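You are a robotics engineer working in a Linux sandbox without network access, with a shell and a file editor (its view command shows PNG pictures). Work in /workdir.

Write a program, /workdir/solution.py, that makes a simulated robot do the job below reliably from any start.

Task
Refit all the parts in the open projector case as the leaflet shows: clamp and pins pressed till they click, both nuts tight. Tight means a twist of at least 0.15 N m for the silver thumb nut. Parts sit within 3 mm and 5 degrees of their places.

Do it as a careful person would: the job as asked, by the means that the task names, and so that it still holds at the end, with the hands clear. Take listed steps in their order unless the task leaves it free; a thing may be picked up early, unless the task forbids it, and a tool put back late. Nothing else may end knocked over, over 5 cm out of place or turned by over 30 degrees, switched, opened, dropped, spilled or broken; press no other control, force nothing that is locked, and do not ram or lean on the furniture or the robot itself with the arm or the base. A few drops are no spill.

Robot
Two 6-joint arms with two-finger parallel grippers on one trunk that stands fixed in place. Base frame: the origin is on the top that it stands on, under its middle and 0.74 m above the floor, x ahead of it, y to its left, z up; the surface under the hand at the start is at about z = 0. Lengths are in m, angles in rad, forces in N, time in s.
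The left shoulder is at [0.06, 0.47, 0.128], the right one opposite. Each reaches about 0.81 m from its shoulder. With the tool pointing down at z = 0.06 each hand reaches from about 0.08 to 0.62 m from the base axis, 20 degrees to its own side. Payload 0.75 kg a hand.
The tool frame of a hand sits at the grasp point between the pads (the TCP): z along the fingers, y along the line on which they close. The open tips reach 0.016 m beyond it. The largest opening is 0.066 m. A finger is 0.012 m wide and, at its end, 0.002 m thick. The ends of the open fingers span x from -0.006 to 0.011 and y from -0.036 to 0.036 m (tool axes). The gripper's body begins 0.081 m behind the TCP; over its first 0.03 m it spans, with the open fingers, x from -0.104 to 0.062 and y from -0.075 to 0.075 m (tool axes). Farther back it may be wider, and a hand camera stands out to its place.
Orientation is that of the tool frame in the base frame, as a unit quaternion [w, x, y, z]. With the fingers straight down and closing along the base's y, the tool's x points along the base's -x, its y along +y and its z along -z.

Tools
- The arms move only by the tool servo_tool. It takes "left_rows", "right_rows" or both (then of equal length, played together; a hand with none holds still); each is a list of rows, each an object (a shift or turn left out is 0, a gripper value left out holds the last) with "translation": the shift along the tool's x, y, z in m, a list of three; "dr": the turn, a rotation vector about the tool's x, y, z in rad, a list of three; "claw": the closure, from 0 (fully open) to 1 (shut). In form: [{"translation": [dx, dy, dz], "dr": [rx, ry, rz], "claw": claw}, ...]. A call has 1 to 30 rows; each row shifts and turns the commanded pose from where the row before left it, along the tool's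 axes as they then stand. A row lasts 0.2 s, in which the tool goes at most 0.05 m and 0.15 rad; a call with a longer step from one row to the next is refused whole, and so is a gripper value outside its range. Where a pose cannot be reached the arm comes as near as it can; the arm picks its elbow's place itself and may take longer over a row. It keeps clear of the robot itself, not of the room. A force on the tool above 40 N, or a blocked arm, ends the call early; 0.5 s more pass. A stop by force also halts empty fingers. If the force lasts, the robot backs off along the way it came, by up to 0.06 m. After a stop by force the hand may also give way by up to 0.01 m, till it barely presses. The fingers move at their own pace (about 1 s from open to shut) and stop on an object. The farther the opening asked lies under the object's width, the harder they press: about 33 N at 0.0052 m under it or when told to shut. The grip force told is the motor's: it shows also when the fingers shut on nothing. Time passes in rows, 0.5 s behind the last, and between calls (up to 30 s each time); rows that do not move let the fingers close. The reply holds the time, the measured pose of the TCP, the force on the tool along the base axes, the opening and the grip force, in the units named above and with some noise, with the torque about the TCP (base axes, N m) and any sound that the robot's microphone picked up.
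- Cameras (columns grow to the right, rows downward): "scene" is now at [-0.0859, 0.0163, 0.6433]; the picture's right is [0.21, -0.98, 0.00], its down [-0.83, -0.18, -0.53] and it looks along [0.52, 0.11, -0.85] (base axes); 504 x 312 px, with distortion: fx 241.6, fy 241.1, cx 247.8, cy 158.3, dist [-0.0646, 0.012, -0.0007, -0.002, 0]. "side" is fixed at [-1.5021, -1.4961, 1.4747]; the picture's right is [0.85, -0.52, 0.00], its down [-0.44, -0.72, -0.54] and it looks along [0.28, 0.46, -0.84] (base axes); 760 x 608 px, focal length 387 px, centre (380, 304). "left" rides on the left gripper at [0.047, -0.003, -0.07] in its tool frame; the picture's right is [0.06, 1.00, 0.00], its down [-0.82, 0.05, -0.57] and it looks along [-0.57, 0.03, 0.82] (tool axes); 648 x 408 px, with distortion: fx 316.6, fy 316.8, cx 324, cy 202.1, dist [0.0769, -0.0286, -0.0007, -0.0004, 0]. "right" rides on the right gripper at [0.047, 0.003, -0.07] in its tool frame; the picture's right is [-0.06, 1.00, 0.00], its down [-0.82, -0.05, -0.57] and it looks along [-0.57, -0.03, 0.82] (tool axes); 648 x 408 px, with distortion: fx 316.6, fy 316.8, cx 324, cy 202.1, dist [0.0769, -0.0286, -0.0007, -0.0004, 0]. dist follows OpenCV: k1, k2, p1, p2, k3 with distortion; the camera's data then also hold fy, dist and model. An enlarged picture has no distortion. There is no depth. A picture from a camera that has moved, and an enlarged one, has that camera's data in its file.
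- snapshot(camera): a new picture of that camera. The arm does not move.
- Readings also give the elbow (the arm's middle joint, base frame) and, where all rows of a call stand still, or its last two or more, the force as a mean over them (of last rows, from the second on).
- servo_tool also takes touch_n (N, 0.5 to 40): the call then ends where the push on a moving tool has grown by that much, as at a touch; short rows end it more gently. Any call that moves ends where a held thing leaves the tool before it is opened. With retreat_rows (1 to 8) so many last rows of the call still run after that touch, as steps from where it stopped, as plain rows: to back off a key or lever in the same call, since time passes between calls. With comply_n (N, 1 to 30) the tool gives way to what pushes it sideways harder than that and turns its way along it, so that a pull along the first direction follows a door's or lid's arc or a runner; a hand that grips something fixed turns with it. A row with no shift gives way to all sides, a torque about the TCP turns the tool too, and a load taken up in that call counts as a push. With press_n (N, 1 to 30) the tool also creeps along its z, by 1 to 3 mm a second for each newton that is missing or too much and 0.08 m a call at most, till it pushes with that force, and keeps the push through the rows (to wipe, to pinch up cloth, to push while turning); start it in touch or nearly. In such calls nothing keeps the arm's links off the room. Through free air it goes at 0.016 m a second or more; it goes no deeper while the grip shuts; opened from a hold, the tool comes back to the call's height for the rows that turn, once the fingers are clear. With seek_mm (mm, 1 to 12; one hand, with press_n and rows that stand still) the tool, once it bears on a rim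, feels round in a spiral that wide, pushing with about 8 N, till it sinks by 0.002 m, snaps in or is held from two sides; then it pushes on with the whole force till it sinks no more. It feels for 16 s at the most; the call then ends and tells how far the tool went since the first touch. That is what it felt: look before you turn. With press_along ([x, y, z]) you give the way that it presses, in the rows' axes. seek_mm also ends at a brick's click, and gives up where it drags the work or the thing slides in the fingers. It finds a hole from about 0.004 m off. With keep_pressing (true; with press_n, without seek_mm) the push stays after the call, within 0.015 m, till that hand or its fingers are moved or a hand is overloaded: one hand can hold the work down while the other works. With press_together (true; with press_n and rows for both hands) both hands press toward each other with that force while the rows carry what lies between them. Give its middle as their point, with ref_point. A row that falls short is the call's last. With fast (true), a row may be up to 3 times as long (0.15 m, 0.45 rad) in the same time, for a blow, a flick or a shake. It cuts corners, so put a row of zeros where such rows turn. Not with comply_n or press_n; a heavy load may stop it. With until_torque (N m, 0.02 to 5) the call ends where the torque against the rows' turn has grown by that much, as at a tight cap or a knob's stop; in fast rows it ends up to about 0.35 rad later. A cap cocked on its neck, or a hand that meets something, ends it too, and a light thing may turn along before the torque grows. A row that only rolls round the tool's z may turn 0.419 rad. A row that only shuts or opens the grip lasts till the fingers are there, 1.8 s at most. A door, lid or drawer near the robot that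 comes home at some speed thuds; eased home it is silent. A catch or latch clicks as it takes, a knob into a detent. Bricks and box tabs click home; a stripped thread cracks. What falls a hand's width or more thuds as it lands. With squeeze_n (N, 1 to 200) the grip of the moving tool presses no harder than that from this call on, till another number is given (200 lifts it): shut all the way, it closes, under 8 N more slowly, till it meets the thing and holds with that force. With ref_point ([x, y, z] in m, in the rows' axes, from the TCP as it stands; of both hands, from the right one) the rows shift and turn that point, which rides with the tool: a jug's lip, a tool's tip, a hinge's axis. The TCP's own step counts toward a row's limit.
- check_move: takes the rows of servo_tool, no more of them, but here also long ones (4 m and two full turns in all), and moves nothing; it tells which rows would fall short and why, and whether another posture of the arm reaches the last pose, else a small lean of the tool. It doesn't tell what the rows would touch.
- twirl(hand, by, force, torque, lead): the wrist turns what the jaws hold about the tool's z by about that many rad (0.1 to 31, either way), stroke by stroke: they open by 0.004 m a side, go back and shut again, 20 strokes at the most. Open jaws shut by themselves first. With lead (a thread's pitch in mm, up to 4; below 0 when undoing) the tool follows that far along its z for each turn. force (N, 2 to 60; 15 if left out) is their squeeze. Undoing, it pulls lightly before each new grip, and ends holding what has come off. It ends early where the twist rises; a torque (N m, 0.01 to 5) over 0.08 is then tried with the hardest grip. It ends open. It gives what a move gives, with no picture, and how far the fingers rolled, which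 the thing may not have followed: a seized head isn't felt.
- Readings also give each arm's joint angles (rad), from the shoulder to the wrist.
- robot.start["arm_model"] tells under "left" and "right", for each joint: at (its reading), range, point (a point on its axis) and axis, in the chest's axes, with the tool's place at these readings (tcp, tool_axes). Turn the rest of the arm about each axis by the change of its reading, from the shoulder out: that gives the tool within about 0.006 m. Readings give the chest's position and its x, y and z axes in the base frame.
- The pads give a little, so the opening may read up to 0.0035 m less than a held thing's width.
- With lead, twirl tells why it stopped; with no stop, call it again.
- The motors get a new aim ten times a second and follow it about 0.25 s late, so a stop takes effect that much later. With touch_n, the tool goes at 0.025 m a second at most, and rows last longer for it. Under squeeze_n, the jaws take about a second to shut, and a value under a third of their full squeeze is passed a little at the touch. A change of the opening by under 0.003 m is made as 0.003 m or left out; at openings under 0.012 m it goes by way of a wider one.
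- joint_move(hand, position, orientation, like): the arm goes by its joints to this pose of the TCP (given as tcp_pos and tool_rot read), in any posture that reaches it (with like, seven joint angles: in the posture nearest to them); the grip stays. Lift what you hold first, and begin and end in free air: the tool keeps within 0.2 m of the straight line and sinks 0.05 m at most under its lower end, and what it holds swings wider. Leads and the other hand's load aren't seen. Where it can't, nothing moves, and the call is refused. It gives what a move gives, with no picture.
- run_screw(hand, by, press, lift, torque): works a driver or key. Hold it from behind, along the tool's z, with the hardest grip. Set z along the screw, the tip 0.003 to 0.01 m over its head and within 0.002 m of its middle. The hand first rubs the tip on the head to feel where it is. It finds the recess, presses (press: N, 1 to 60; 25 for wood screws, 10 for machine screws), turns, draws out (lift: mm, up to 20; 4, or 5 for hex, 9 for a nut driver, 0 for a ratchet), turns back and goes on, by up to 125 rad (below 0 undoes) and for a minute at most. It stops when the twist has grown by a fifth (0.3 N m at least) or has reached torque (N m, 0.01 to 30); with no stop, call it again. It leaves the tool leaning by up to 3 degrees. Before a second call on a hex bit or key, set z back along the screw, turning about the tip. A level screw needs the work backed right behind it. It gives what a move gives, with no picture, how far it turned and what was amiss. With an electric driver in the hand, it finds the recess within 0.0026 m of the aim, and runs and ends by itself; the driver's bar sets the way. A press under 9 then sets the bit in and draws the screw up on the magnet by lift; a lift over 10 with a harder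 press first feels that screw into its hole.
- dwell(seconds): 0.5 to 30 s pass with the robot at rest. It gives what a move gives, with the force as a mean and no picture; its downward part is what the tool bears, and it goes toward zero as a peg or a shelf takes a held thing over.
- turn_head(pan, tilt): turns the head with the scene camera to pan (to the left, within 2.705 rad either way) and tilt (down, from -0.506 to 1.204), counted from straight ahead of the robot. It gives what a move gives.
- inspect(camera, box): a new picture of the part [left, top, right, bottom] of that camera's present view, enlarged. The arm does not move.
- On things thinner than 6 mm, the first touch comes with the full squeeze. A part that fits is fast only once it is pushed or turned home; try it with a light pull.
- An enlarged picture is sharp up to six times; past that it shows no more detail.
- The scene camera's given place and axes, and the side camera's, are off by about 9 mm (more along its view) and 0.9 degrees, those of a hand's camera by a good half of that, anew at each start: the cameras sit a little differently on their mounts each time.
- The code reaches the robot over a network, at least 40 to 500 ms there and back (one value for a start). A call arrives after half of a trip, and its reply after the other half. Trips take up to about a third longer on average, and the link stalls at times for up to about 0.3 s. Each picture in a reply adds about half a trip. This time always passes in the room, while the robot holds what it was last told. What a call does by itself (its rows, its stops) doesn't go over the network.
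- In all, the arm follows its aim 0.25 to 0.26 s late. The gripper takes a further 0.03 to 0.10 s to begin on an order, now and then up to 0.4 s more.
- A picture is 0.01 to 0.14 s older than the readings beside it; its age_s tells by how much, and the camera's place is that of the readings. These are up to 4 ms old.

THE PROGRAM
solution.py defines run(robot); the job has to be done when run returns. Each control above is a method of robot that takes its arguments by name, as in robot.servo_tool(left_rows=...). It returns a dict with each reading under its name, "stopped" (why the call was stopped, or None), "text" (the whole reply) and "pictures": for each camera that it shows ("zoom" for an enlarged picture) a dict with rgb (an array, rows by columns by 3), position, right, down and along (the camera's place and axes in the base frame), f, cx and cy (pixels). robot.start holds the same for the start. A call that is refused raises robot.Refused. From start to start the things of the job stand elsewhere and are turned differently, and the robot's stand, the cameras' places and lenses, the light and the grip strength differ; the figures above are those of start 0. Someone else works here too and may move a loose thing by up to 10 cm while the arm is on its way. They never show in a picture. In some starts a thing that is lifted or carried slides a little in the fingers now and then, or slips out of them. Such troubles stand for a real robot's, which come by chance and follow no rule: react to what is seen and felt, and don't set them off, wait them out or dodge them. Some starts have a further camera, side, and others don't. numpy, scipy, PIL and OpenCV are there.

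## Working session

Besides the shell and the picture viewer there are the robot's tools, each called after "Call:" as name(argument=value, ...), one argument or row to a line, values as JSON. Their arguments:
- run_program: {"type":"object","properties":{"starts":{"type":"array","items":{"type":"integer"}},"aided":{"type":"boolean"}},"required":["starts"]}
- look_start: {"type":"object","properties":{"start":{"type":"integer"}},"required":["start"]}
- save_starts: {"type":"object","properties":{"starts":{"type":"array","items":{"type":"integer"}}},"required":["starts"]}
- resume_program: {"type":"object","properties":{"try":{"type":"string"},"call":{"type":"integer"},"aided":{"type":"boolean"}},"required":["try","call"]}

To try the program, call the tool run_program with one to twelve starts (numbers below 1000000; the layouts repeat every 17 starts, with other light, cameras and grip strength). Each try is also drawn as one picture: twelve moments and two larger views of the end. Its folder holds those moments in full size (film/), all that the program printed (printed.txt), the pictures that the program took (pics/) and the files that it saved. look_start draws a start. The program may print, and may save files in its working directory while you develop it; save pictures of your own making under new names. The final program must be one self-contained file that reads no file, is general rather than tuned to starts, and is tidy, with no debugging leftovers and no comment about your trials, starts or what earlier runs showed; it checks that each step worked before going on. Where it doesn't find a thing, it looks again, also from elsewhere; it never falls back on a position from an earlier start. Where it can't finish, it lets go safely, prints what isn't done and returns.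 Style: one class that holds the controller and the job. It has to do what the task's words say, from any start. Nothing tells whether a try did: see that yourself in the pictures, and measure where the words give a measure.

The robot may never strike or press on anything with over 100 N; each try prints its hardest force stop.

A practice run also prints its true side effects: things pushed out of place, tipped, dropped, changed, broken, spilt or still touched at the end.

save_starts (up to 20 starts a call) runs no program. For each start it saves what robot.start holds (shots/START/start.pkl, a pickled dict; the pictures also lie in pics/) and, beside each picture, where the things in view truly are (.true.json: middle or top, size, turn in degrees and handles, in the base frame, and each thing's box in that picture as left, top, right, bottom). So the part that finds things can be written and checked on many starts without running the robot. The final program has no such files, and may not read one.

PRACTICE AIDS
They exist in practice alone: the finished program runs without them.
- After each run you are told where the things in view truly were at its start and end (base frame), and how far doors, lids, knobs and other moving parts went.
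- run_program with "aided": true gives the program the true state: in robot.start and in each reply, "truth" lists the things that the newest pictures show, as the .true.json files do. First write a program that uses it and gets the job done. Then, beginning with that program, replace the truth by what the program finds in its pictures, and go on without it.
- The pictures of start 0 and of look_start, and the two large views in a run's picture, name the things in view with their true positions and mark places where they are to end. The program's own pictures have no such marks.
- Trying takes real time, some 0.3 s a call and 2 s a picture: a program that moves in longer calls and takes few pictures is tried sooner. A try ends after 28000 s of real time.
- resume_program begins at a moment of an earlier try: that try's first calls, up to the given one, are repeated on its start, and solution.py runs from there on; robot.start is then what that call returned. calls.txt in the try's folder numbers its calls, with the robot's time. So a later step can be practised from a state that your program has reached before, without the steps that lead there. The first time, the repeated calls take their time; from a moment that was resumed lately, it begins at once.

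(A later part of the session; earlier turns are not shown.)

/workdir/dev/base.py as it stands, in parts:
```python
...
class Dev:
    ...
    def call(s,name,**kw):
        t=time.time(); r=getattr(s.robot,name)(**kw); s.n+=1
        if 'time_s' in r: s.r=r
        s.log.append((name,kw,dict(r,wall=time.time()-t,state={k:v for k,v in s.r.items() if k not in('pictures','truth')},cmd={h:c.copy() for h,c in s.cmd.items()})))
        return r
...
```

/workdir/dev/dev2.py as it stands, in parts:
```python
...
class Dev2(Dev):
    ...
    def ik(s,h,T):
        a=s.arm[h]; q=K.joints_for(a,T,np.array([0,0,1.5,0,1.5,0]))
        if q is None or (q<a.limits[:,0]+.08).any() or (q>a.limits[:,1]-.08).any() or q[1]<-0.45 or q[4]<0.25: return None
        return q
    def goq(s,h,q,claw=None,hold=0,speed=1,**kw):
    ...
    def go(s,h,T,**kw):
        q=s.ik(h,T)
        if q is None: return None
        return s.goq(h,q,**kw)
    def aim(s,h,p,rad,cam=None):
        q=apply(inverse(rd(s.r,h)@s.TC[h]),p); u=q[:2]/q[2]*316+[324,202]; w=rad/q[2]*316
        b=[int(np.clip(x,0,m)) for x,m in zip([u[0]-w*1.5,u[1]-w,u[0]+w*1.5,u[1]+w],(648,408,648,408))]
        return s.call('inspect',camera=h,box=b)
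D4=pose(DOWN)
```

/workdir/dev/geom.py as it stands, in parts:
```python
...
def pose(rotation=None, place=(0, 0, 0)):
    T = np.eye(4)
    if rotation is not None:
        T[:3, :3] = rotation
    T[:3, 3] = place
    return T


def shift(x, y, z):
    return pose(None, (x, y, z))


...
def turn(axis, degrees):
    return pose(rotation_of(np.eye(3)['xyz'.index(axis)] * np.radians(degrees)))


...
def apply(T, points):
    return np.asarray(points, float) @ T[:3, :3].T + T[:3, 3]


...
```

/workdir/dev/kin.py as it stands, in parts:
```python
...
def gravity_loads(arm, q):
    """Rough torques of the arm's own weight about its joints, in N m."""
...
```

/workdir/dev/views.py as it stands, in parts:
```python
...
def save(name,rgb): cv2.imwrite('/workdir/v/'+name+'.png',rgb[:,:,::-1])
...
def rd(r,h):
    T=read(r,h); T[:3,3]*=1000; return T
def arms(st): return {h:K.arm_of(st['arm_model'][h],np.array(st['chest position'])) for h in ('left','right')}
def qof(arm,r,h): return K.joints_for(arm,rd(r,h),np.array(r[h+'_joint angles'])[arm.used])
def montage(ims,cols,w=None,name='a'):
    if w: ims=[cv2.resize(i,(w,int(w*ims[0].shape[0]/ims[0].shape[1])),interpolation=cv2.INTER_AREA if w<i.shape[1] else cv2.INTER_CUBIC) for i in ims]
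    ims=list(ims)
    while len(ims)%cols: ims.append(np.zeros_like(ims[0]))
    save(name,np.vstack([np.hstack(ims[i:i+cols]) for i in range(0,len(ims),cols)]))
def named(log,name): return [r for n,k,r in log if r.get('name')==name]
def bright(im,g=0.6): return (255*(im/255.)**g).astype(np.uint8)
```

View /workdir/v/a.png

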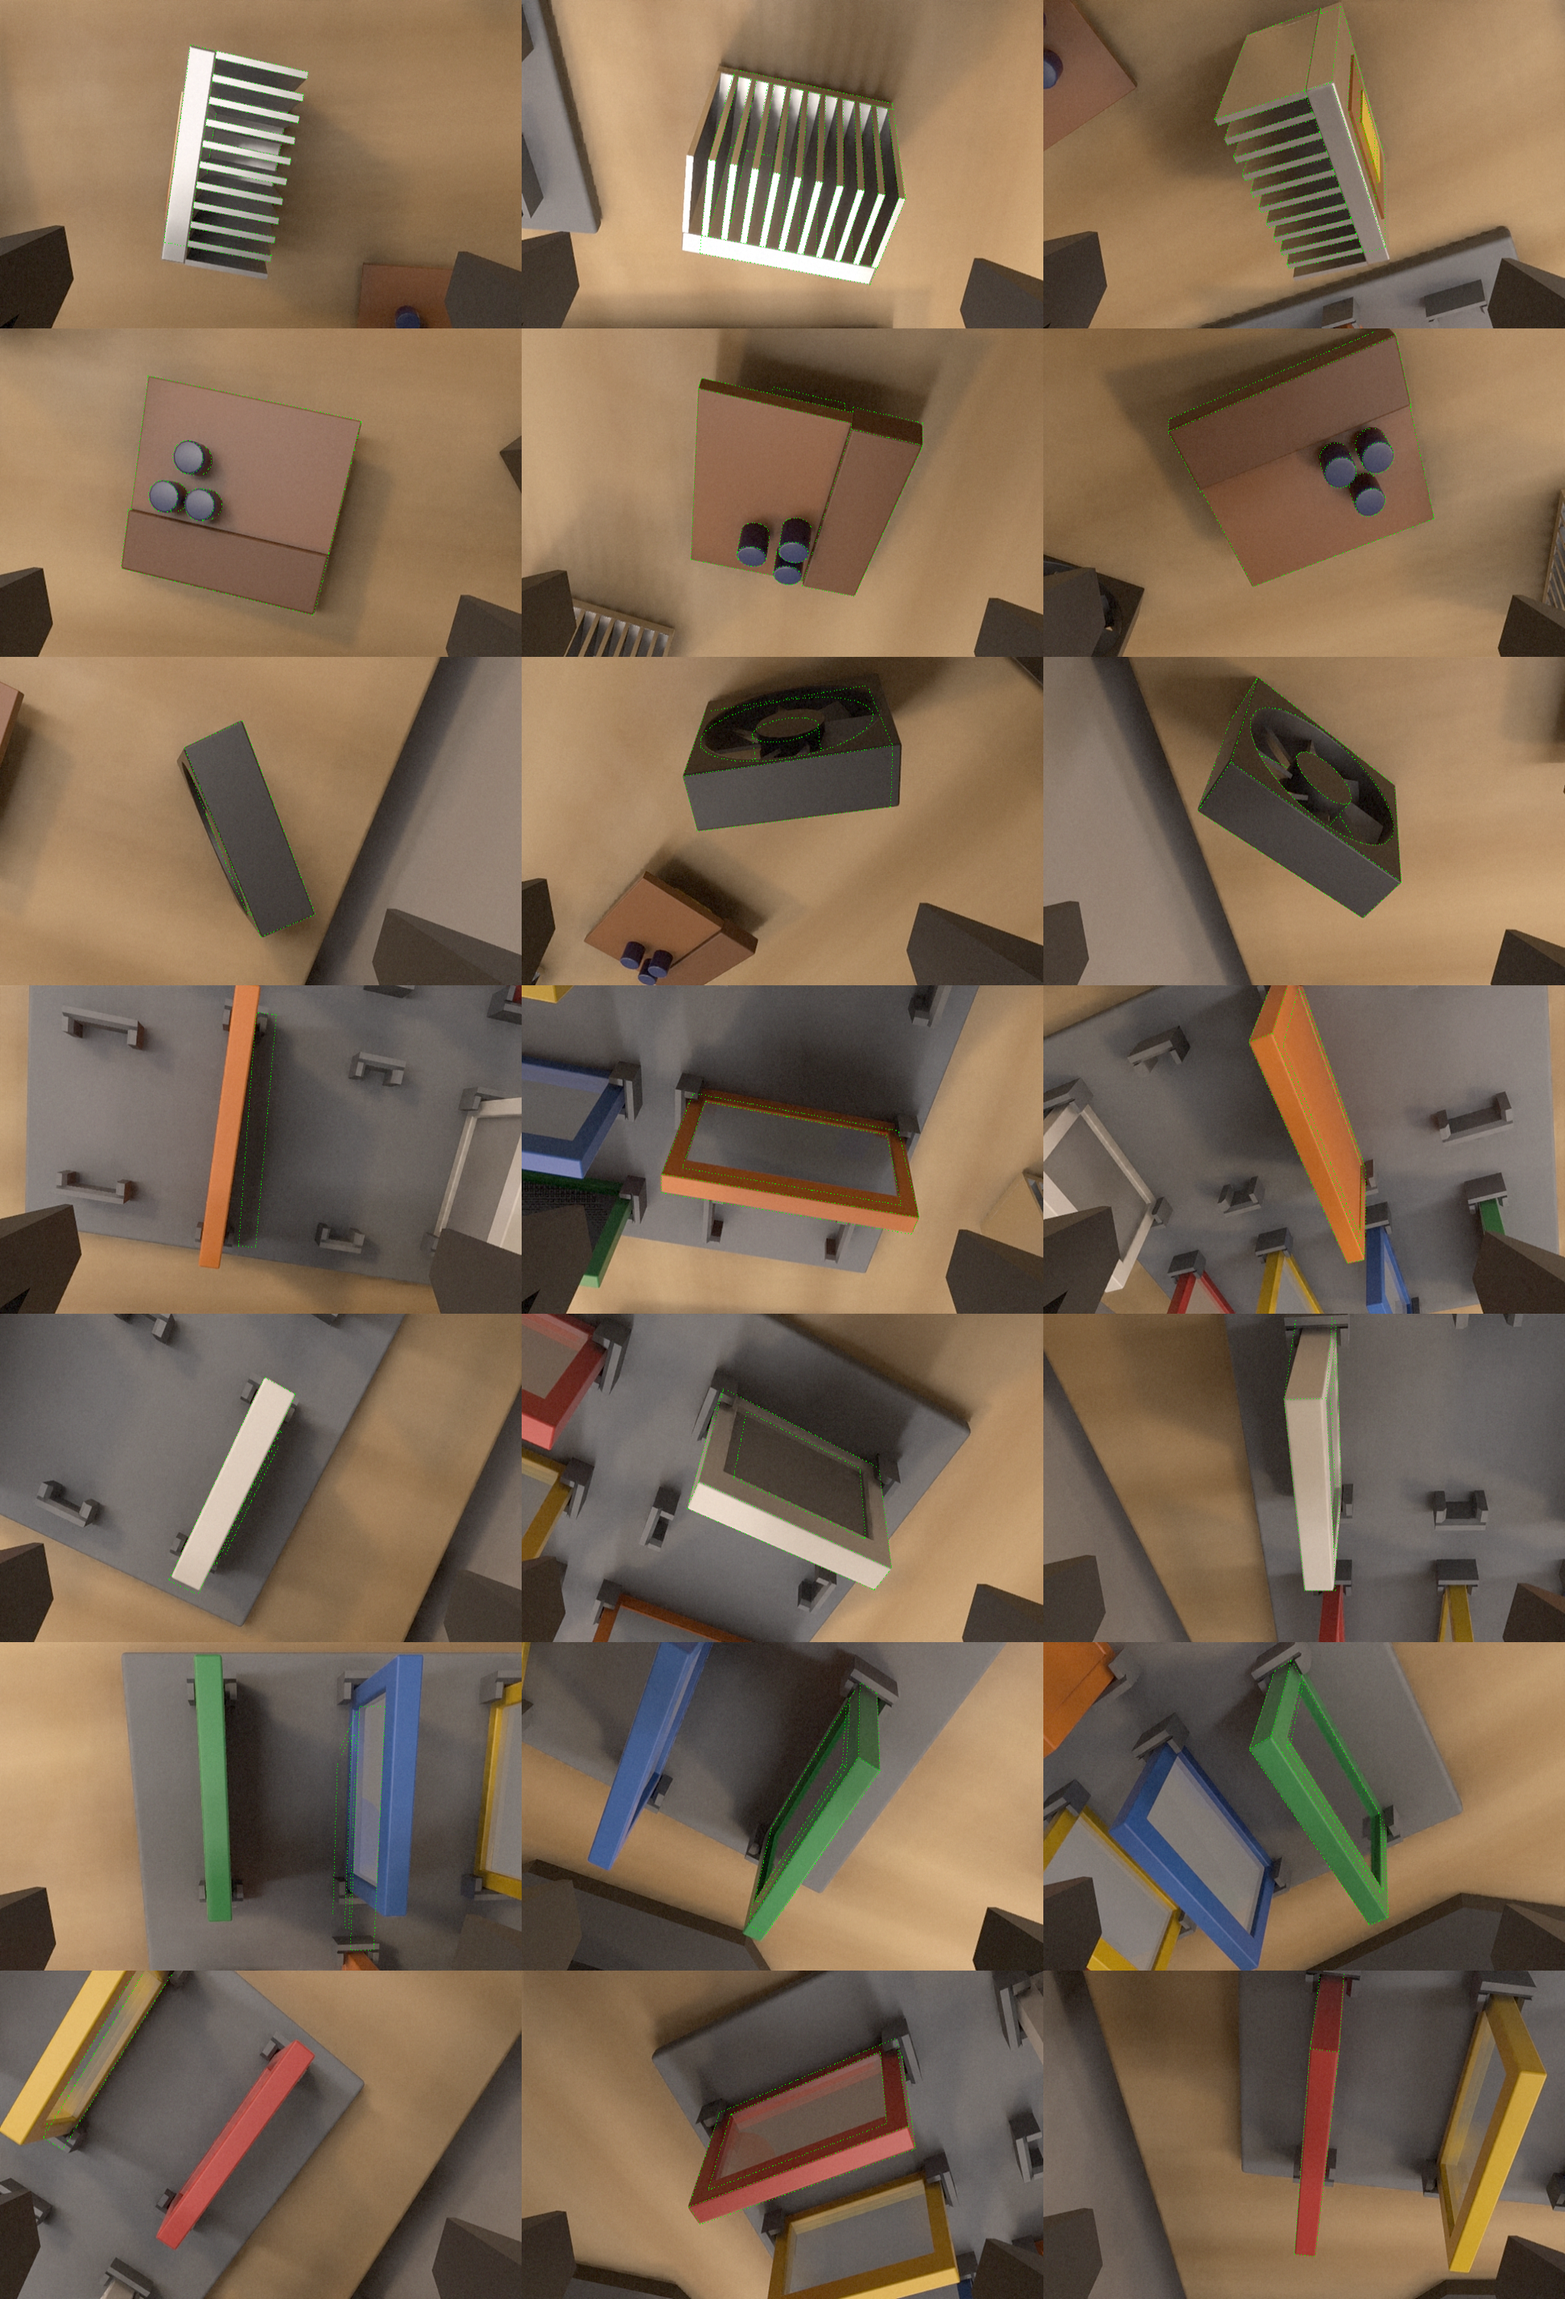

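```bash
cd /workdir; cat > solution.py <<'E'
import sys; sys.path.insert(0,'/workdir/dev')
from dev2 import *
def run(robot):
    d=Dev2(robot)
    try: job(d)
    finally: d.save()
def tag(d,n): d.log[-1][2]['name']=n
def job(d):
    tr={t['name']:np.array(t['centre'])*1000 for t in d.r['truth']}
    for h,y in (('right',-470),('left',470)):
        T=rd(d.r,h); T[2,3]=300; d.go(h,T)
        d.go(h,shift(330,y,300)@D4)
    d.call('turn_head',pan=0.2,tilt=0.95)
    d.call('inspect',camera='scene',box=[0,0,504,312]); tag(d,'whole')
    for j in range(4):
        for i in range(4):
            d.call('inspect',camera='scene',box=[i*126,j*78,i*126+126,j*78+78]); tag(d,'tile')
    c=tr['open projector case']
    def view(h,name,p,az,el,dist,rad=None,low=100):
        a=np.radians(el); dirn=Rz(az)@[np.cos(a),0,-np.sin(a)]
        R=Rz(az)@DOWN@Ry(el-(56 if rad is None else 74))
        T=pose(R,np.array(p)-dist*dirn-R@d.TC[h][:3,3])
        if T[2,3]<low: T[:3,3]-=dirn*(low-T[2,3])/np.sin(a)
        hs=apply(T,[(-104,0,-110),(0,75,-90),(0,-75,-90)])
        if d.ik(h,T) is None or hs[:,1].max()>600 or hs[:,0].max()>560: return
        d.go(h,T,hold=1)
        d.aim(h,p,rad) if rad else d.call('inspect',camera=h,box=[0,0,648,408])
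        tag(d,name)
    for h in ('right','left'):
        sh=np.array([60,470 if h=='left' else -470]); base=np.degrees(np.arctan2(*(c[:2]-sh)[::-1]))+180
        for az,el,dist in [(0,60,330),(50,60,300),(100,60,260),(150,60,330),(180,45,330),(180,60,250),(210,45,400),(210,60,330),(260,60,260),(310,60,300),(0,80,280),(120,45,350),(240,45,350),(90,75,330),(270,75,330),(170,35,420)]:
            view(h,'cal'+h,c,base+az,el,dist,low=150)
        for claw in (0.4,0.75,0):
            d.call('servo_tool',**{h+'_rows':[{'claw':claw}]+[{}]*3}); d.call('inspect',camera=h,box=[0,0,648,408]); tag(d,'fing'+h)
        if h=='right':
            for name,p,rad in (('mat',(250,-130,8),130),('barrel',tr['lens barrel'],75),('cover',tr['optics cover'],85),('main',tr['green main board'],65)):
                base=np.degrees(np.arctan2(*(np.array(p[:2])-sh)[::-1]))
                for az,el in [(0,88),(-35,58),(-90,58),(-150,62),(35,50),(90,58),(150,62)]: view(h,name,p,base+az,el,200 if rad<100 else 280,rad,120)
        d.go(h,shift(330,sh[1],300)@D4)
    h='left'
    for name,p,rad in (('funnel',tr['light funnel'],50),('rack',(tr['yellow fresnel lens']+tr['orange folding mirror'])/2,130)):
        base=np.degrees(np.arctan2(*(np.array(p[:2])-sh)[::-1]))
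        for az,el in [(0,88),(-35,50),(-90,50),(-150,55),(0,45),(35,50),(90,50),(150,55),(60,35),(-60,35)]: view(h,name,p,base+az,el,190 if rad<100 else 280,rad,120)
    T=shift(350,170,200)@D4; q=d.ik(h,T)
    for speed,off in ((1,2),(0.15,2),(1,1.3)):
        for sgn in (1,-1):
            for k in range(7):
                d.goq(h,q+np.radians(off)*sgn*np.array([1,-1.5,-1,1,1,1])); d.goq(h,q,speed=speed); tag(d,f'rep{speed},{off},{sgn}')
    for P in (T,shift(2,0,0)@T,shift(0,200,0)@T@turn('z',60)):
        t=d.r['time_s']; qq=Rot.from_matrix(P[:3,:3]).as_quat()
        r=d.call('joint_move',hand=h,position=(P[:3,3]/1000).tolist(),orientation=qq[[3,0,1,2]].tolist()); print(round(r['time_s']-t,1),np.round(rd(r,h)[:3,3]-P[:3,3],1),[l for l in r['text'].splitlines() if not l.startswith(('left_','right_','chest','head','time'))])
    print(d.arm[h].limits.round(2).tolist())
E
```

```text
(no output)
```

Call:
run_program(
  starts=[0,9,10],
  aided=true,
)

```text
start 0: the program ran to its end; ended at 313 s after 234 calls; force stops 0; side effects: none; picture: runs/010_start0/film.png
truly, at the start (base frame, m): open projector case middle [0.368, 0.125, 0.038], turned -91.0 degrees; blue fresnel lens middle [0.212, 0.395, 0.034], turned -89.0 degrees; red heat glass middle [0.21, 0.483, 0.034], turned -89.0 degrees; green picture panel middle [0.212, 0.351, 0.034], turned -89.0 degrees; yellow fresnel lens middle [0.211, 0.439, 0.034], turned -89.0 degrees; orange folding mirror middle [0.298, 0.397, 0.034], turned -89.0 degrees; white air filter middle [0.296, 0.485, 0.033], turned -89.0 degrees; cooling fan middle [0.166, 0.225, 0.025], turned 71.0 degrees; brown power board middle [0.43, 0.423, 0.01], turned 64.0 degrees; finned lamp block middle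 [0.427, 0.512, 0.025], turned 147.0 degrees; light funnel middle [0.386, 0.367, 0.024], turned 173.0 degrees; lens barrel middle [0.341, -0.268, 0.027], turned -19.0 degrees; optics cover middle [0.431, -0.122, 0.01], turned -98.0 degrees; green main board middle [0.148, -0.073, 0.009], turned 121.0 degrees; round speaker middle [0.528, 0.094, 0.012], turned -126.0 degrees; round speaker middle [0.545, -0.273, 0.012], turned 105.0 degrees
truly, at the end (base frame, m): open projector case middle [0.368, 0.125, 0.038], turned -91.0 degrees; blue fresnel lens middle [0.212, 0.395, 0.034], turned -89.0 degrees; red heat glass middle [0.21, 0.483, 0.034], turned -89.0 degrees; green picture panel middle [0.212, 0.351, 0.034], turned -89.0 degrees; yellow fresnel lens middle [0.211, 0.439, 0.034], turned -89.0 degrees; orange folding mirror middle [0.298, 0.397, 0.034], turned -89.0 degrees; white air filter middle [0.296, 0.485, 0.033], turned -89.0 degrees; cooling fan middle [0.166, 0.225, 0.025], turned 71.0 degrees; brown power board middle [0.43, 0.423, 0.01], turned 64.0 degrees; finned lamp block middle [0.427, 0.512, 0.025], turned 147.0 degrees; light funnel middle [0.386, 0.367, 0.024], turned 173.0 degrees; lens barrel middle [0.341, -0.268, 0.027], turned -19.0 degrees; optics cover middle [0.431, -0.122, 0.01], turned -98.0 degrees; green main board middle [0.148, -0.073, 0.009], turned 121.0 degrees; round speaker middle [0.528, 0.094, 0.012], turned -126.0 degrees; round speaker middle [0.545, -0.273, 0.012], turned 105.0 degrees
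STOPPED stopped in row 24 (left hand): the arm was blocked; the commanded pose is now the measured one
STOPPED stopped in row 3 (left hand): the arm was blocked (hand on something outside); the commanded pose is now the measured one
0.9 [ -1.3  -0.1 -14.3] ['hardest press of base, trunk or arm so far: 33 N', 'stops so far: 2']
0.9 [ -2.3   0.2 -13.3] ['hardest press of base, trunk or arm so far: 33 N', 'stops so far: 2']
1.9 [ 0.9 -0.4 -6.2] ['hardest press of base, trunk or arm so far: 33 N', 'stops so far: 2']
[[-3.05, 3.05], [-1.82, 1.22], [0.03, 3.11], [-3.05, 3.05], [-1.83, 2.2], [-3.05, 3.05]]

start 9: the program ran to its end; ended at 255 s after 207 calls; force stops 0; side effects: none; picture: runs/010_start9/film.png
truly, at the start (base frame, m): open projector case middle [0.26, 0.157, 0.038], turned -179.0 degrees; blue fresnel lens middle [0.201, 0.416, 0.034], turned -112.0 degrees; red heat glass middle [0.233, 0.497, 0.034], turned -112.0 degrees; green picture panel middle [0.184, 0.375, 0.034], turned -112.0 degrees; yellow fresnel lens middle [0.217, 0.457, 0.034], turned -112.0 degrees; orange folding mirror middle [0.281, 0.384, 0.034], turned -112.0 degrees; white air filter middle [0.313, 0.466, 0.033], turned -112.0 degrees; cooling fan middle [0.467, 0.29, 0.025], turned -159.0 degrees; brown power board middle [0.644, 0.465, 0.01], turned -62.0 degrees; finned lamp block middle [0.455, 0.365, 0.025], turned -120.0 degrees; light funnel middle [0.529, 0.368, 0.024], turned -174.0 degrees; lens barrel middle [0.223, -0.093, 0.029], turned 98.0 degrees; optics cover middle [0.528, -0.182, 0.01], turned -104.0 degrees; green main board middle [0.488, 0.03, 0.009], turned 133.0 degrees; round speaker middle [0.36, -0.327, 0.012], turned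 29.0 degrees; round speaker middle [0.417, -0.174, 0.012], turned -179.0 degrees
truly, at the end (base frame, m): open projector case middle [0.26, 0.157, 0.038], turned -179.0 degrees; blue fresnel lens middle [0.201, 0.416, 0.034], turned -112.0 degrees; red heat glass middle [0.233, 0.497, 0.034], turned -112.0 degrees; green picture panel middle [0.184, 0.375, 0.034], turned -112.0 degrees; yellow fresnel lens middle [0.217, 0.457, 0.034], turned -112.0 degrees; orange folding mirror middle [0.281, 0.384, 0.034], turned -112.0 degrees; white air filter middle [0.313, 0.466, 0.033], turned -112.0 degrees; cooling fan middle [0.467, 0.29, 0.025], turned -159.0 degrees; brown power board middle [0.644, 0.465, 0.01], turned -62.0 degrees; finned lamp block middle [0.455, 0.365, 0.025], turned -120.0 degrees; light funnel middle [0.529, 0.368, 0.024], turned -174.0 degrees; lens barrel middle [0.223, -0.093, 0.029], turned 98.0 degrees; optics cover middle [0.528, -0.182, 0.01], turned -104.0 degrees; green main board middle [0.488, 0.03, 0.009], turned 133.0 degrees; round speaker middle [0.36, -0.327, 0.012], turned 29.0 degrees; round speaker middle [0.417, -0.174, 0.012], turned -179.0 degrees
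STOPPED stopped in row 14 (left hand): the arm was blocked (hand on something outside); the commanded pose is now the measured one
0.8 [ -1.9  -0.2 -13. ] ['stops so far: 1']
0.8 [ -1.8   0.7 -12.1] ['stops so far: 1']
2.0 [ 0.9 -0.6 -6.5] ['stops so far: 1']
[[-3.05, 3.05], [-1.82, 1.22], [0.03, 3.11], [-3.05, 3.05], [-1.83, 2.2], [-3.05, 3.05]]

start 10: the program ran to its end; ended at 249 s after 206 calls; force stops 0; side effects: none; picture: runs/010_start10/film.png
truly, at the start (base frame, m): open projector case middle [0.324, 0.231, 0.038], turned -92.0 degrees; blue fresnel lens middle [0.248, 0.514, 0.034], turned -93.0 degrees; red heat glass middle [0.252, 0.602, 0.034], turned -93.0 degrees; green picture panel middle [0.246, 0.47, 0.034], turned -93.0 degrees; yellow fresnel lens middle [0.25, 0.558, 0.034], turned -93.0 degrees; orange folding mirror middle [0.334, 0.51, 0.034], turned -93.0 degrees; white air filter middle [0.338, 0.598, 0.033], turned -93.0 degrees; cooling fan middle [0.492, 0.282, 0.025], turned 48.0 degrees; brown power board middle [0.113, 0.34, 0.01], turned 27.0 degrees; finned lamp block middle [0.542, 0.569, 0.025], turned -43.0 degrees; light funnel middle [0.534, 0.482, 0.024], turned 112.0 degrees; lens barrel middle [0.273, -0.02, 0.032], turned 154.0 degrees; optics cover middle [0.461, -0.124, 0.01], turned 19.0 degrees; green main board middle [0.382, -0.262, 0.009], turned 86.0 degrees; round speaker middle [0.529, 0.013, 0.012], turned 177.0 degrees; round speaker middle [0.505, -0.31, 0.012], turned -38.0 degrees
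truly, at the end (base frame, m): open projector case middle [0.324, 0.231, 0.038], turned -92.0 degrees; blue fresnel lens middle [0.248, 0.514, 0.034], turned -93.0 degrees; red heat glass middle [0.252, 0.602, 0.034], turned -93.0 degrees; green picture panel middle [0.246, 0.47, 0.034], turned -93.0 degrees; yellow fresnel lens middle [0.25, 0.558, 0.034], turned -93.0 degrees; orange folding mirror middle [0.334, 0.51, 0.034], turned -93.0 degrees; white air filter middle [0.338, 0.598, 0.033], turned -93.0 degrees; cooling fan middle [0.492, 0.282, 0.025], turned 48.0 degrees; brown power board middle [0.113, 0.34, 0.01], turned 27.0 degrees; finned lamp block middle [0.542, 0.569, 0.025], turned -43.0 degrees; light funnel middle [0.534, 0.482, 0.024], turned 112.0 degrees; lens barrel middle [0.273, -0.02, 0.032], turned 154.0 degrees; optics cover middle [0.461, -0.124, 0.01], turned 19.0 degrees; green main board middle [0.382, -0.262, 0.009], turned 86.0 degrees; round speaker middle [0.529, 0.013, 0.012], turned 177.0 degrees; round speaker middle [0.505, -0.31, 0.012], turned -38.0 degrees
0.8 [  0.   -1.4 -12. ] []
0.8 [ -1.9  -0.8 -11.8] []
1.9 [ 0.7 -1.  -6.8] []
[[-3.05, 3.05], [-1.82, 1.22], [0.03, 3.11], [-3.05, 3.05], [-1.83, 2.2], [-3.05, 3.05]]
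```

```bash
cd /workdir/dev; cat > t13.py <<'E'
from bundle import *
for s in (0,9,10):
    log=pickle.load(open(f'../runs/010_start{s}/log.pkl','rb')); a=arms(log[0][2])['left']
    for i,(n,k,r) in enumerate(log):
        if r.get('stopped'): print(s,i,rd(r,'left')[:3,3].round(),rd(r,'left')[:3,:3].round(2).tolist(),np.round(r['left_joint angles'],2),r['left_ft_force'])
    for nm in ('1,2','0.15,2','1,1.3'):
        M=[]
        for sg in (1,-1):
            F=named(log,f'rep{nm},{sg}'); e=np.degrees([qof(a,r,'left')-r['qc'] for r in F]); p=np.array([rd(r,'left')[:3,3] for r in F]); M.append(e.mean(0))
            print(s,nm,sg,'sd q',e.std(0).round(2),'sd p',p.std(0).round(2))
        print('   half band',((M[0]-M[1])/2*np.array([1,-1,-1,1,1,1])).round(2),'centre',((M[0]+M[1])/2).round(2))
print(K.gravity_loads(a,F[0]['qc']))
E
python3 t13.py
```

```text
0 134 [360. 446. 115.] [[-0.23, 0.97, 0.08], [0.76, 0.23, -0.61], [-0.61, -0.08, -0.79]] [-0.33 -0.05  0.    2.17  0.68  1.25 -1.94] [1.3, 0.6, 0.2]
0 140 [293. 496. 209.] [[0.41, 0.9, -0.15], [0.83, -0.44, -0.35], [-0.38, 0.03, -0.92]] [-0.35 -0.26  0.    1.96  0.29  1.7  -2.38] [3.1, 0.8, 1.1]
0 1,2 1 sd q [0.13 0.21 0.42 0.1  0.28 0.23] sd p [0.77 1.09 0.98]
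0 1,2 -1 sd q [0.27 0.2  0.41 0.12 0.26 0.24] sd p [1.69 0.89 0.93]
   half band [0.02 0.58 0.77 0.25 0.34 0.15] centre [ 0.34  0.65  0.26 -0.96 -0.01  0.53]
0 0.15,2 1 sd q [0.12 0.1  0.15 0.14 0.13 0.14] sd p [0.55 0.51 0.41]
0 0.15,2 -1 sd q [0.11 0.15 0.19 0.11 0.18 0.16] sd p [0.67 0.63 0.28]
   half band [0.15 0.75 0.42 0.2  0.16 0.07] centre [ 0.44  0.64  0.26 -1.    0.05  0.63]
0 1,1.3 1 sd q [0.14 0.17 0.21 0.11 0.18 0.22] sd p [0.8  0.76 1.01]
0 1,1.3 -1 sd q [0.1  0.18 0.2  0.18 0.13 0.1 ] sd p [0.26 0.79 0.51]
   half band [0.03 0.75 0.43 0.24 0.09 0.04] centre [ 0.44  0.54  0.61 -0.93 -0.3   0.72]
9 110 [280. 507. 208.] [[0.05, 0.99, -0.14], [0.93, -0.1, -0.35], [-0.36, -0.11, -0.93]] [-0.41 -0.28  0.    1.98  0.27  1.72 -2.06] [-1.3, -0.1, -1.6]
9 1,2 1 sd q [0.16 0.18 0.22 0.17 0.12 0.15] sd p [0.96 1.01 0.52]
9 1,2 -1 sd q [0.06 0.15 0.27 0.09 0.2  0.14] sd p [0.49 0.84 0.52]
   half band [-0.05  0.97  0.2   0.16  0.06  0.06] centre [ 0.23  0.71  0.11 -0.48  0.31  0.12]
9 0.15,2 1 sd q [0.08 0.13 0.17 0.08 0.15 0.13] sd p [0.63 0.23 0.44]
9 0.15,2 -1 sd q [0.04 0.11 0.08 0.11 0.1  0.07] sd p [0.68 0.32 0.61]
   half band [ 0.14  0.85  0.31  0.13  0.01 -0.  ] centre [ 0.36  0.78 -0.11 -0.47  0.42  0.28]
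9 1,1.3 1 sd q [0.1  0.1  0.11 0.06 0.12 0.11] sd p [0.43 0.86 0.29]
9 1,1.3 -1 sd q [0.13 0.13 0.3  0.09 0.28 0.11] sd p [0.82 0.49 0.82]
   half band [0.18 0.88 0.36 0.11 0.1  0.27] centre [ 0.28  0.71 -0.04 -0.47  0.43  0.28]
10 1,2 1 sd q [0.15 0.12 0.22 0.1  0.16 0.17] sd p [0.95 0.81 0.65]
10 1,2 -1 sd q [0.16 0.17 0.4  0.1  0.38 0.12] sd p [1.1  1.02 1.05]
   half band [-0.01  0.75  0.4   0.21  0.21  0.12] centre [ 0.19  0.49 -0.03 -0.51  0.03  0.03]
10 0.15,2 1 sd q [0.06 0.11 0.14 0.04 0.11 0.15] sd p [0.28 0.55 0.27]
10 0.15,2 -1 sd q [0.09 0.12 0.12 0.13 0.1  0.15] sd p [0.52 0.42 0.48]
   half band [0.17 0.85 0.2  0.13 0.04 0.15] centre [ 0.2   0.58 -0.24 -0.51  0.19  0.11]
10 1,1.3 1 sd q [0.12 0.08 0.19 0.08 0.26 0.16] sd p [0.55 0.4  0.67]
10 1,1.3 -1 sd q [0.11 0.12 0.21 0.07 0.18 0.15] sd p [0.87 0.29 0.72]
   half band [0.05 0.92 0.19 0.24 0.09 0.17] centre [ 0.28  0.59 -0.24 -0.56  0.18  0.28]
[-0.      7.326   4.5602  0.0317  0.0307 -0.    ]
```

```bash
cd /workdir/dev; cat > t14.py <<'E'
from bundle import *
import glob
for f in sorted(glob.glob('../runs/009_*/log.pkl'))+sorted(glob.glob('../runs/010_*/log.pkl')):
    log=pickle.load(open(f,'rb')); out=[]
    for nm,idx in (('whole',0),('tile',9),('tile',6),('left',0),('right',0),('calleft',0),('calleft',3),('calright',0)):
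        R=named(log,nm)
        if len(R)<=idx: continue
        im=R[idx]['pictures']['zoom']['rgb'][::3,::3].reshape(-1,3).astype(float)+1
        rb=np.log(im[:,0]/im[:,2]); rg=np.log(im[:,0]/im[:,1]); m=(rb>.5)&(rb<1.2)&(im[:,0]>70)
        out.append(f'{nm[:4]} {m.mean():.2f} R{np.median(im[m,0]):.0f} {np.median(rg[m]):.2f} {np.median(rb[m]):.2f}')
    print(f[8:19],' | '.join(out))
log=pickle.load(open('../runs/010_start0/log.pkl','rb'))
ims=[bright(r['pictures']['zoom']['rgb'],.75) for n in ('funnel',) for r in named(log,n)]
log=pickle.load(open('../runs/010_start10/log.pkl','rb'))
ims+=[bright(r['pictures']['zoom']['rgb'],.75) for n in ('funnel',) for r in named(log,n)][:3]
log=pickle.load(open('../runs/010_start0/log.pkl','rb'))
ims+=[bright(r['pictures']['zoom']['rgb'],.75) for n in ('rack','mat') for r in named(log,n)[:3]]
montage(ims,4,w=486)
E
python3 t14.py
```

```text
009_start0/ whol 0.33 R168 0.28 0.76 | tile 0.70 R164 0.28 0.77 | tile 0.48 R161 0.29 0.79 | left 0.20 R112 0.31 0.81 | righ 0.29 R156 0.28 0.76
009_start1/ whol 0.29 R132 0.21 0.63 | tile 0.59 R143 0.20 0.61 | tile 0.48 R142 0.21 0.65 | left 0.18 R109 0.29 0.78 | righ 0.23 R177 0.27 0.74
009_start2/ whol 0.26 R148 0.27 0.71 | tile 0.63 R159 0.26 0.69 | tile 0.62 R154 0.27 0.73 | left 0.19 R118 0.28 0.74 | righ 0.21 R162 0.28 0.75
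009_start3/ whol 0.31 R158 0.32 0.74 | tile 0.73 R153 0.32 0.74 | tile 0.57 R164 0.31 0.75 | left 0.22 R106 0.32 0.79 | righ 0.30 R151 0.29 0.71
009_start4/ whol 0.30 R160 0.22 0.63 | tile 0.75 R167 0.22 0.63 | tile 0.35 R167 0.21 0.64 | left 0.19 R116 0.31 0.80 | righ 0.27 R160 0.28 0.75
009_start5/ whol 0.37 R164 0.25 0.67 | tile 0.41 R155 0.25 0.66 | tile 0.77 R169 0.24 0.68 | left 0.26 R141 0.29 0.71 | righ 0.27 R161 0.26 0.68
009_start6/ whol 0.38 R175 0.27 0.70 | tile 0.52 R175 0.27 0.70 | tile 0.68 R174 0.28 0.74 | left 0.19 R117 0.32 0.79 | righ 0.29 R148 0.28 0.71
009_start7/ whol 0.33 R144 0.28 0.69 | tile 0.74 R142 0.28 0.68 | tile 0.47 R144 0.28 0.69 | left 0.14 R108 0.31 0.76 | righ 0.24 R138 0.31 0.76
009_start8/ whol 0.36 R193 0.26 0.70 | tile 0.51 R189 0.26 0.70 | tile 0.55 R186 0.27 0.74 | left 0.24 R141 0.30 0.77 | righ 0.28 R172 0.26 0.70
010_start0/ whol 0.32 R167 0.28 0.76 | tile 0.53 R161 0.29 0.77 | tile 0.43 R159 0.29 0.79 | call 0.25 R154 0.27 0.74 | call 0.28 R153 0.28 0.75 | calr 0.27 R151 0.29 0.77
010_start10 whol 0.32 R158 0.36 0.82 | tile 0.53 R155 0.36 0.82 | tile 0.61 R153 0.37 0.86 | call 0.38 R147 0.28 0.73 | call 0.29 R154 0.28 0.72 | calr 0.29 R137 0.27 0.72
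010_start9/ whol 0.27 R146 0.31 0.77 | tile 0.30 R129 0.31 0.75 | tile 0.52 R141 0.31 0.79 | call 0.28 R135 0.33 0.79 | call 0.25 R139 0.32 0.78 | calr 0.29 R144 0.28 0.70
```

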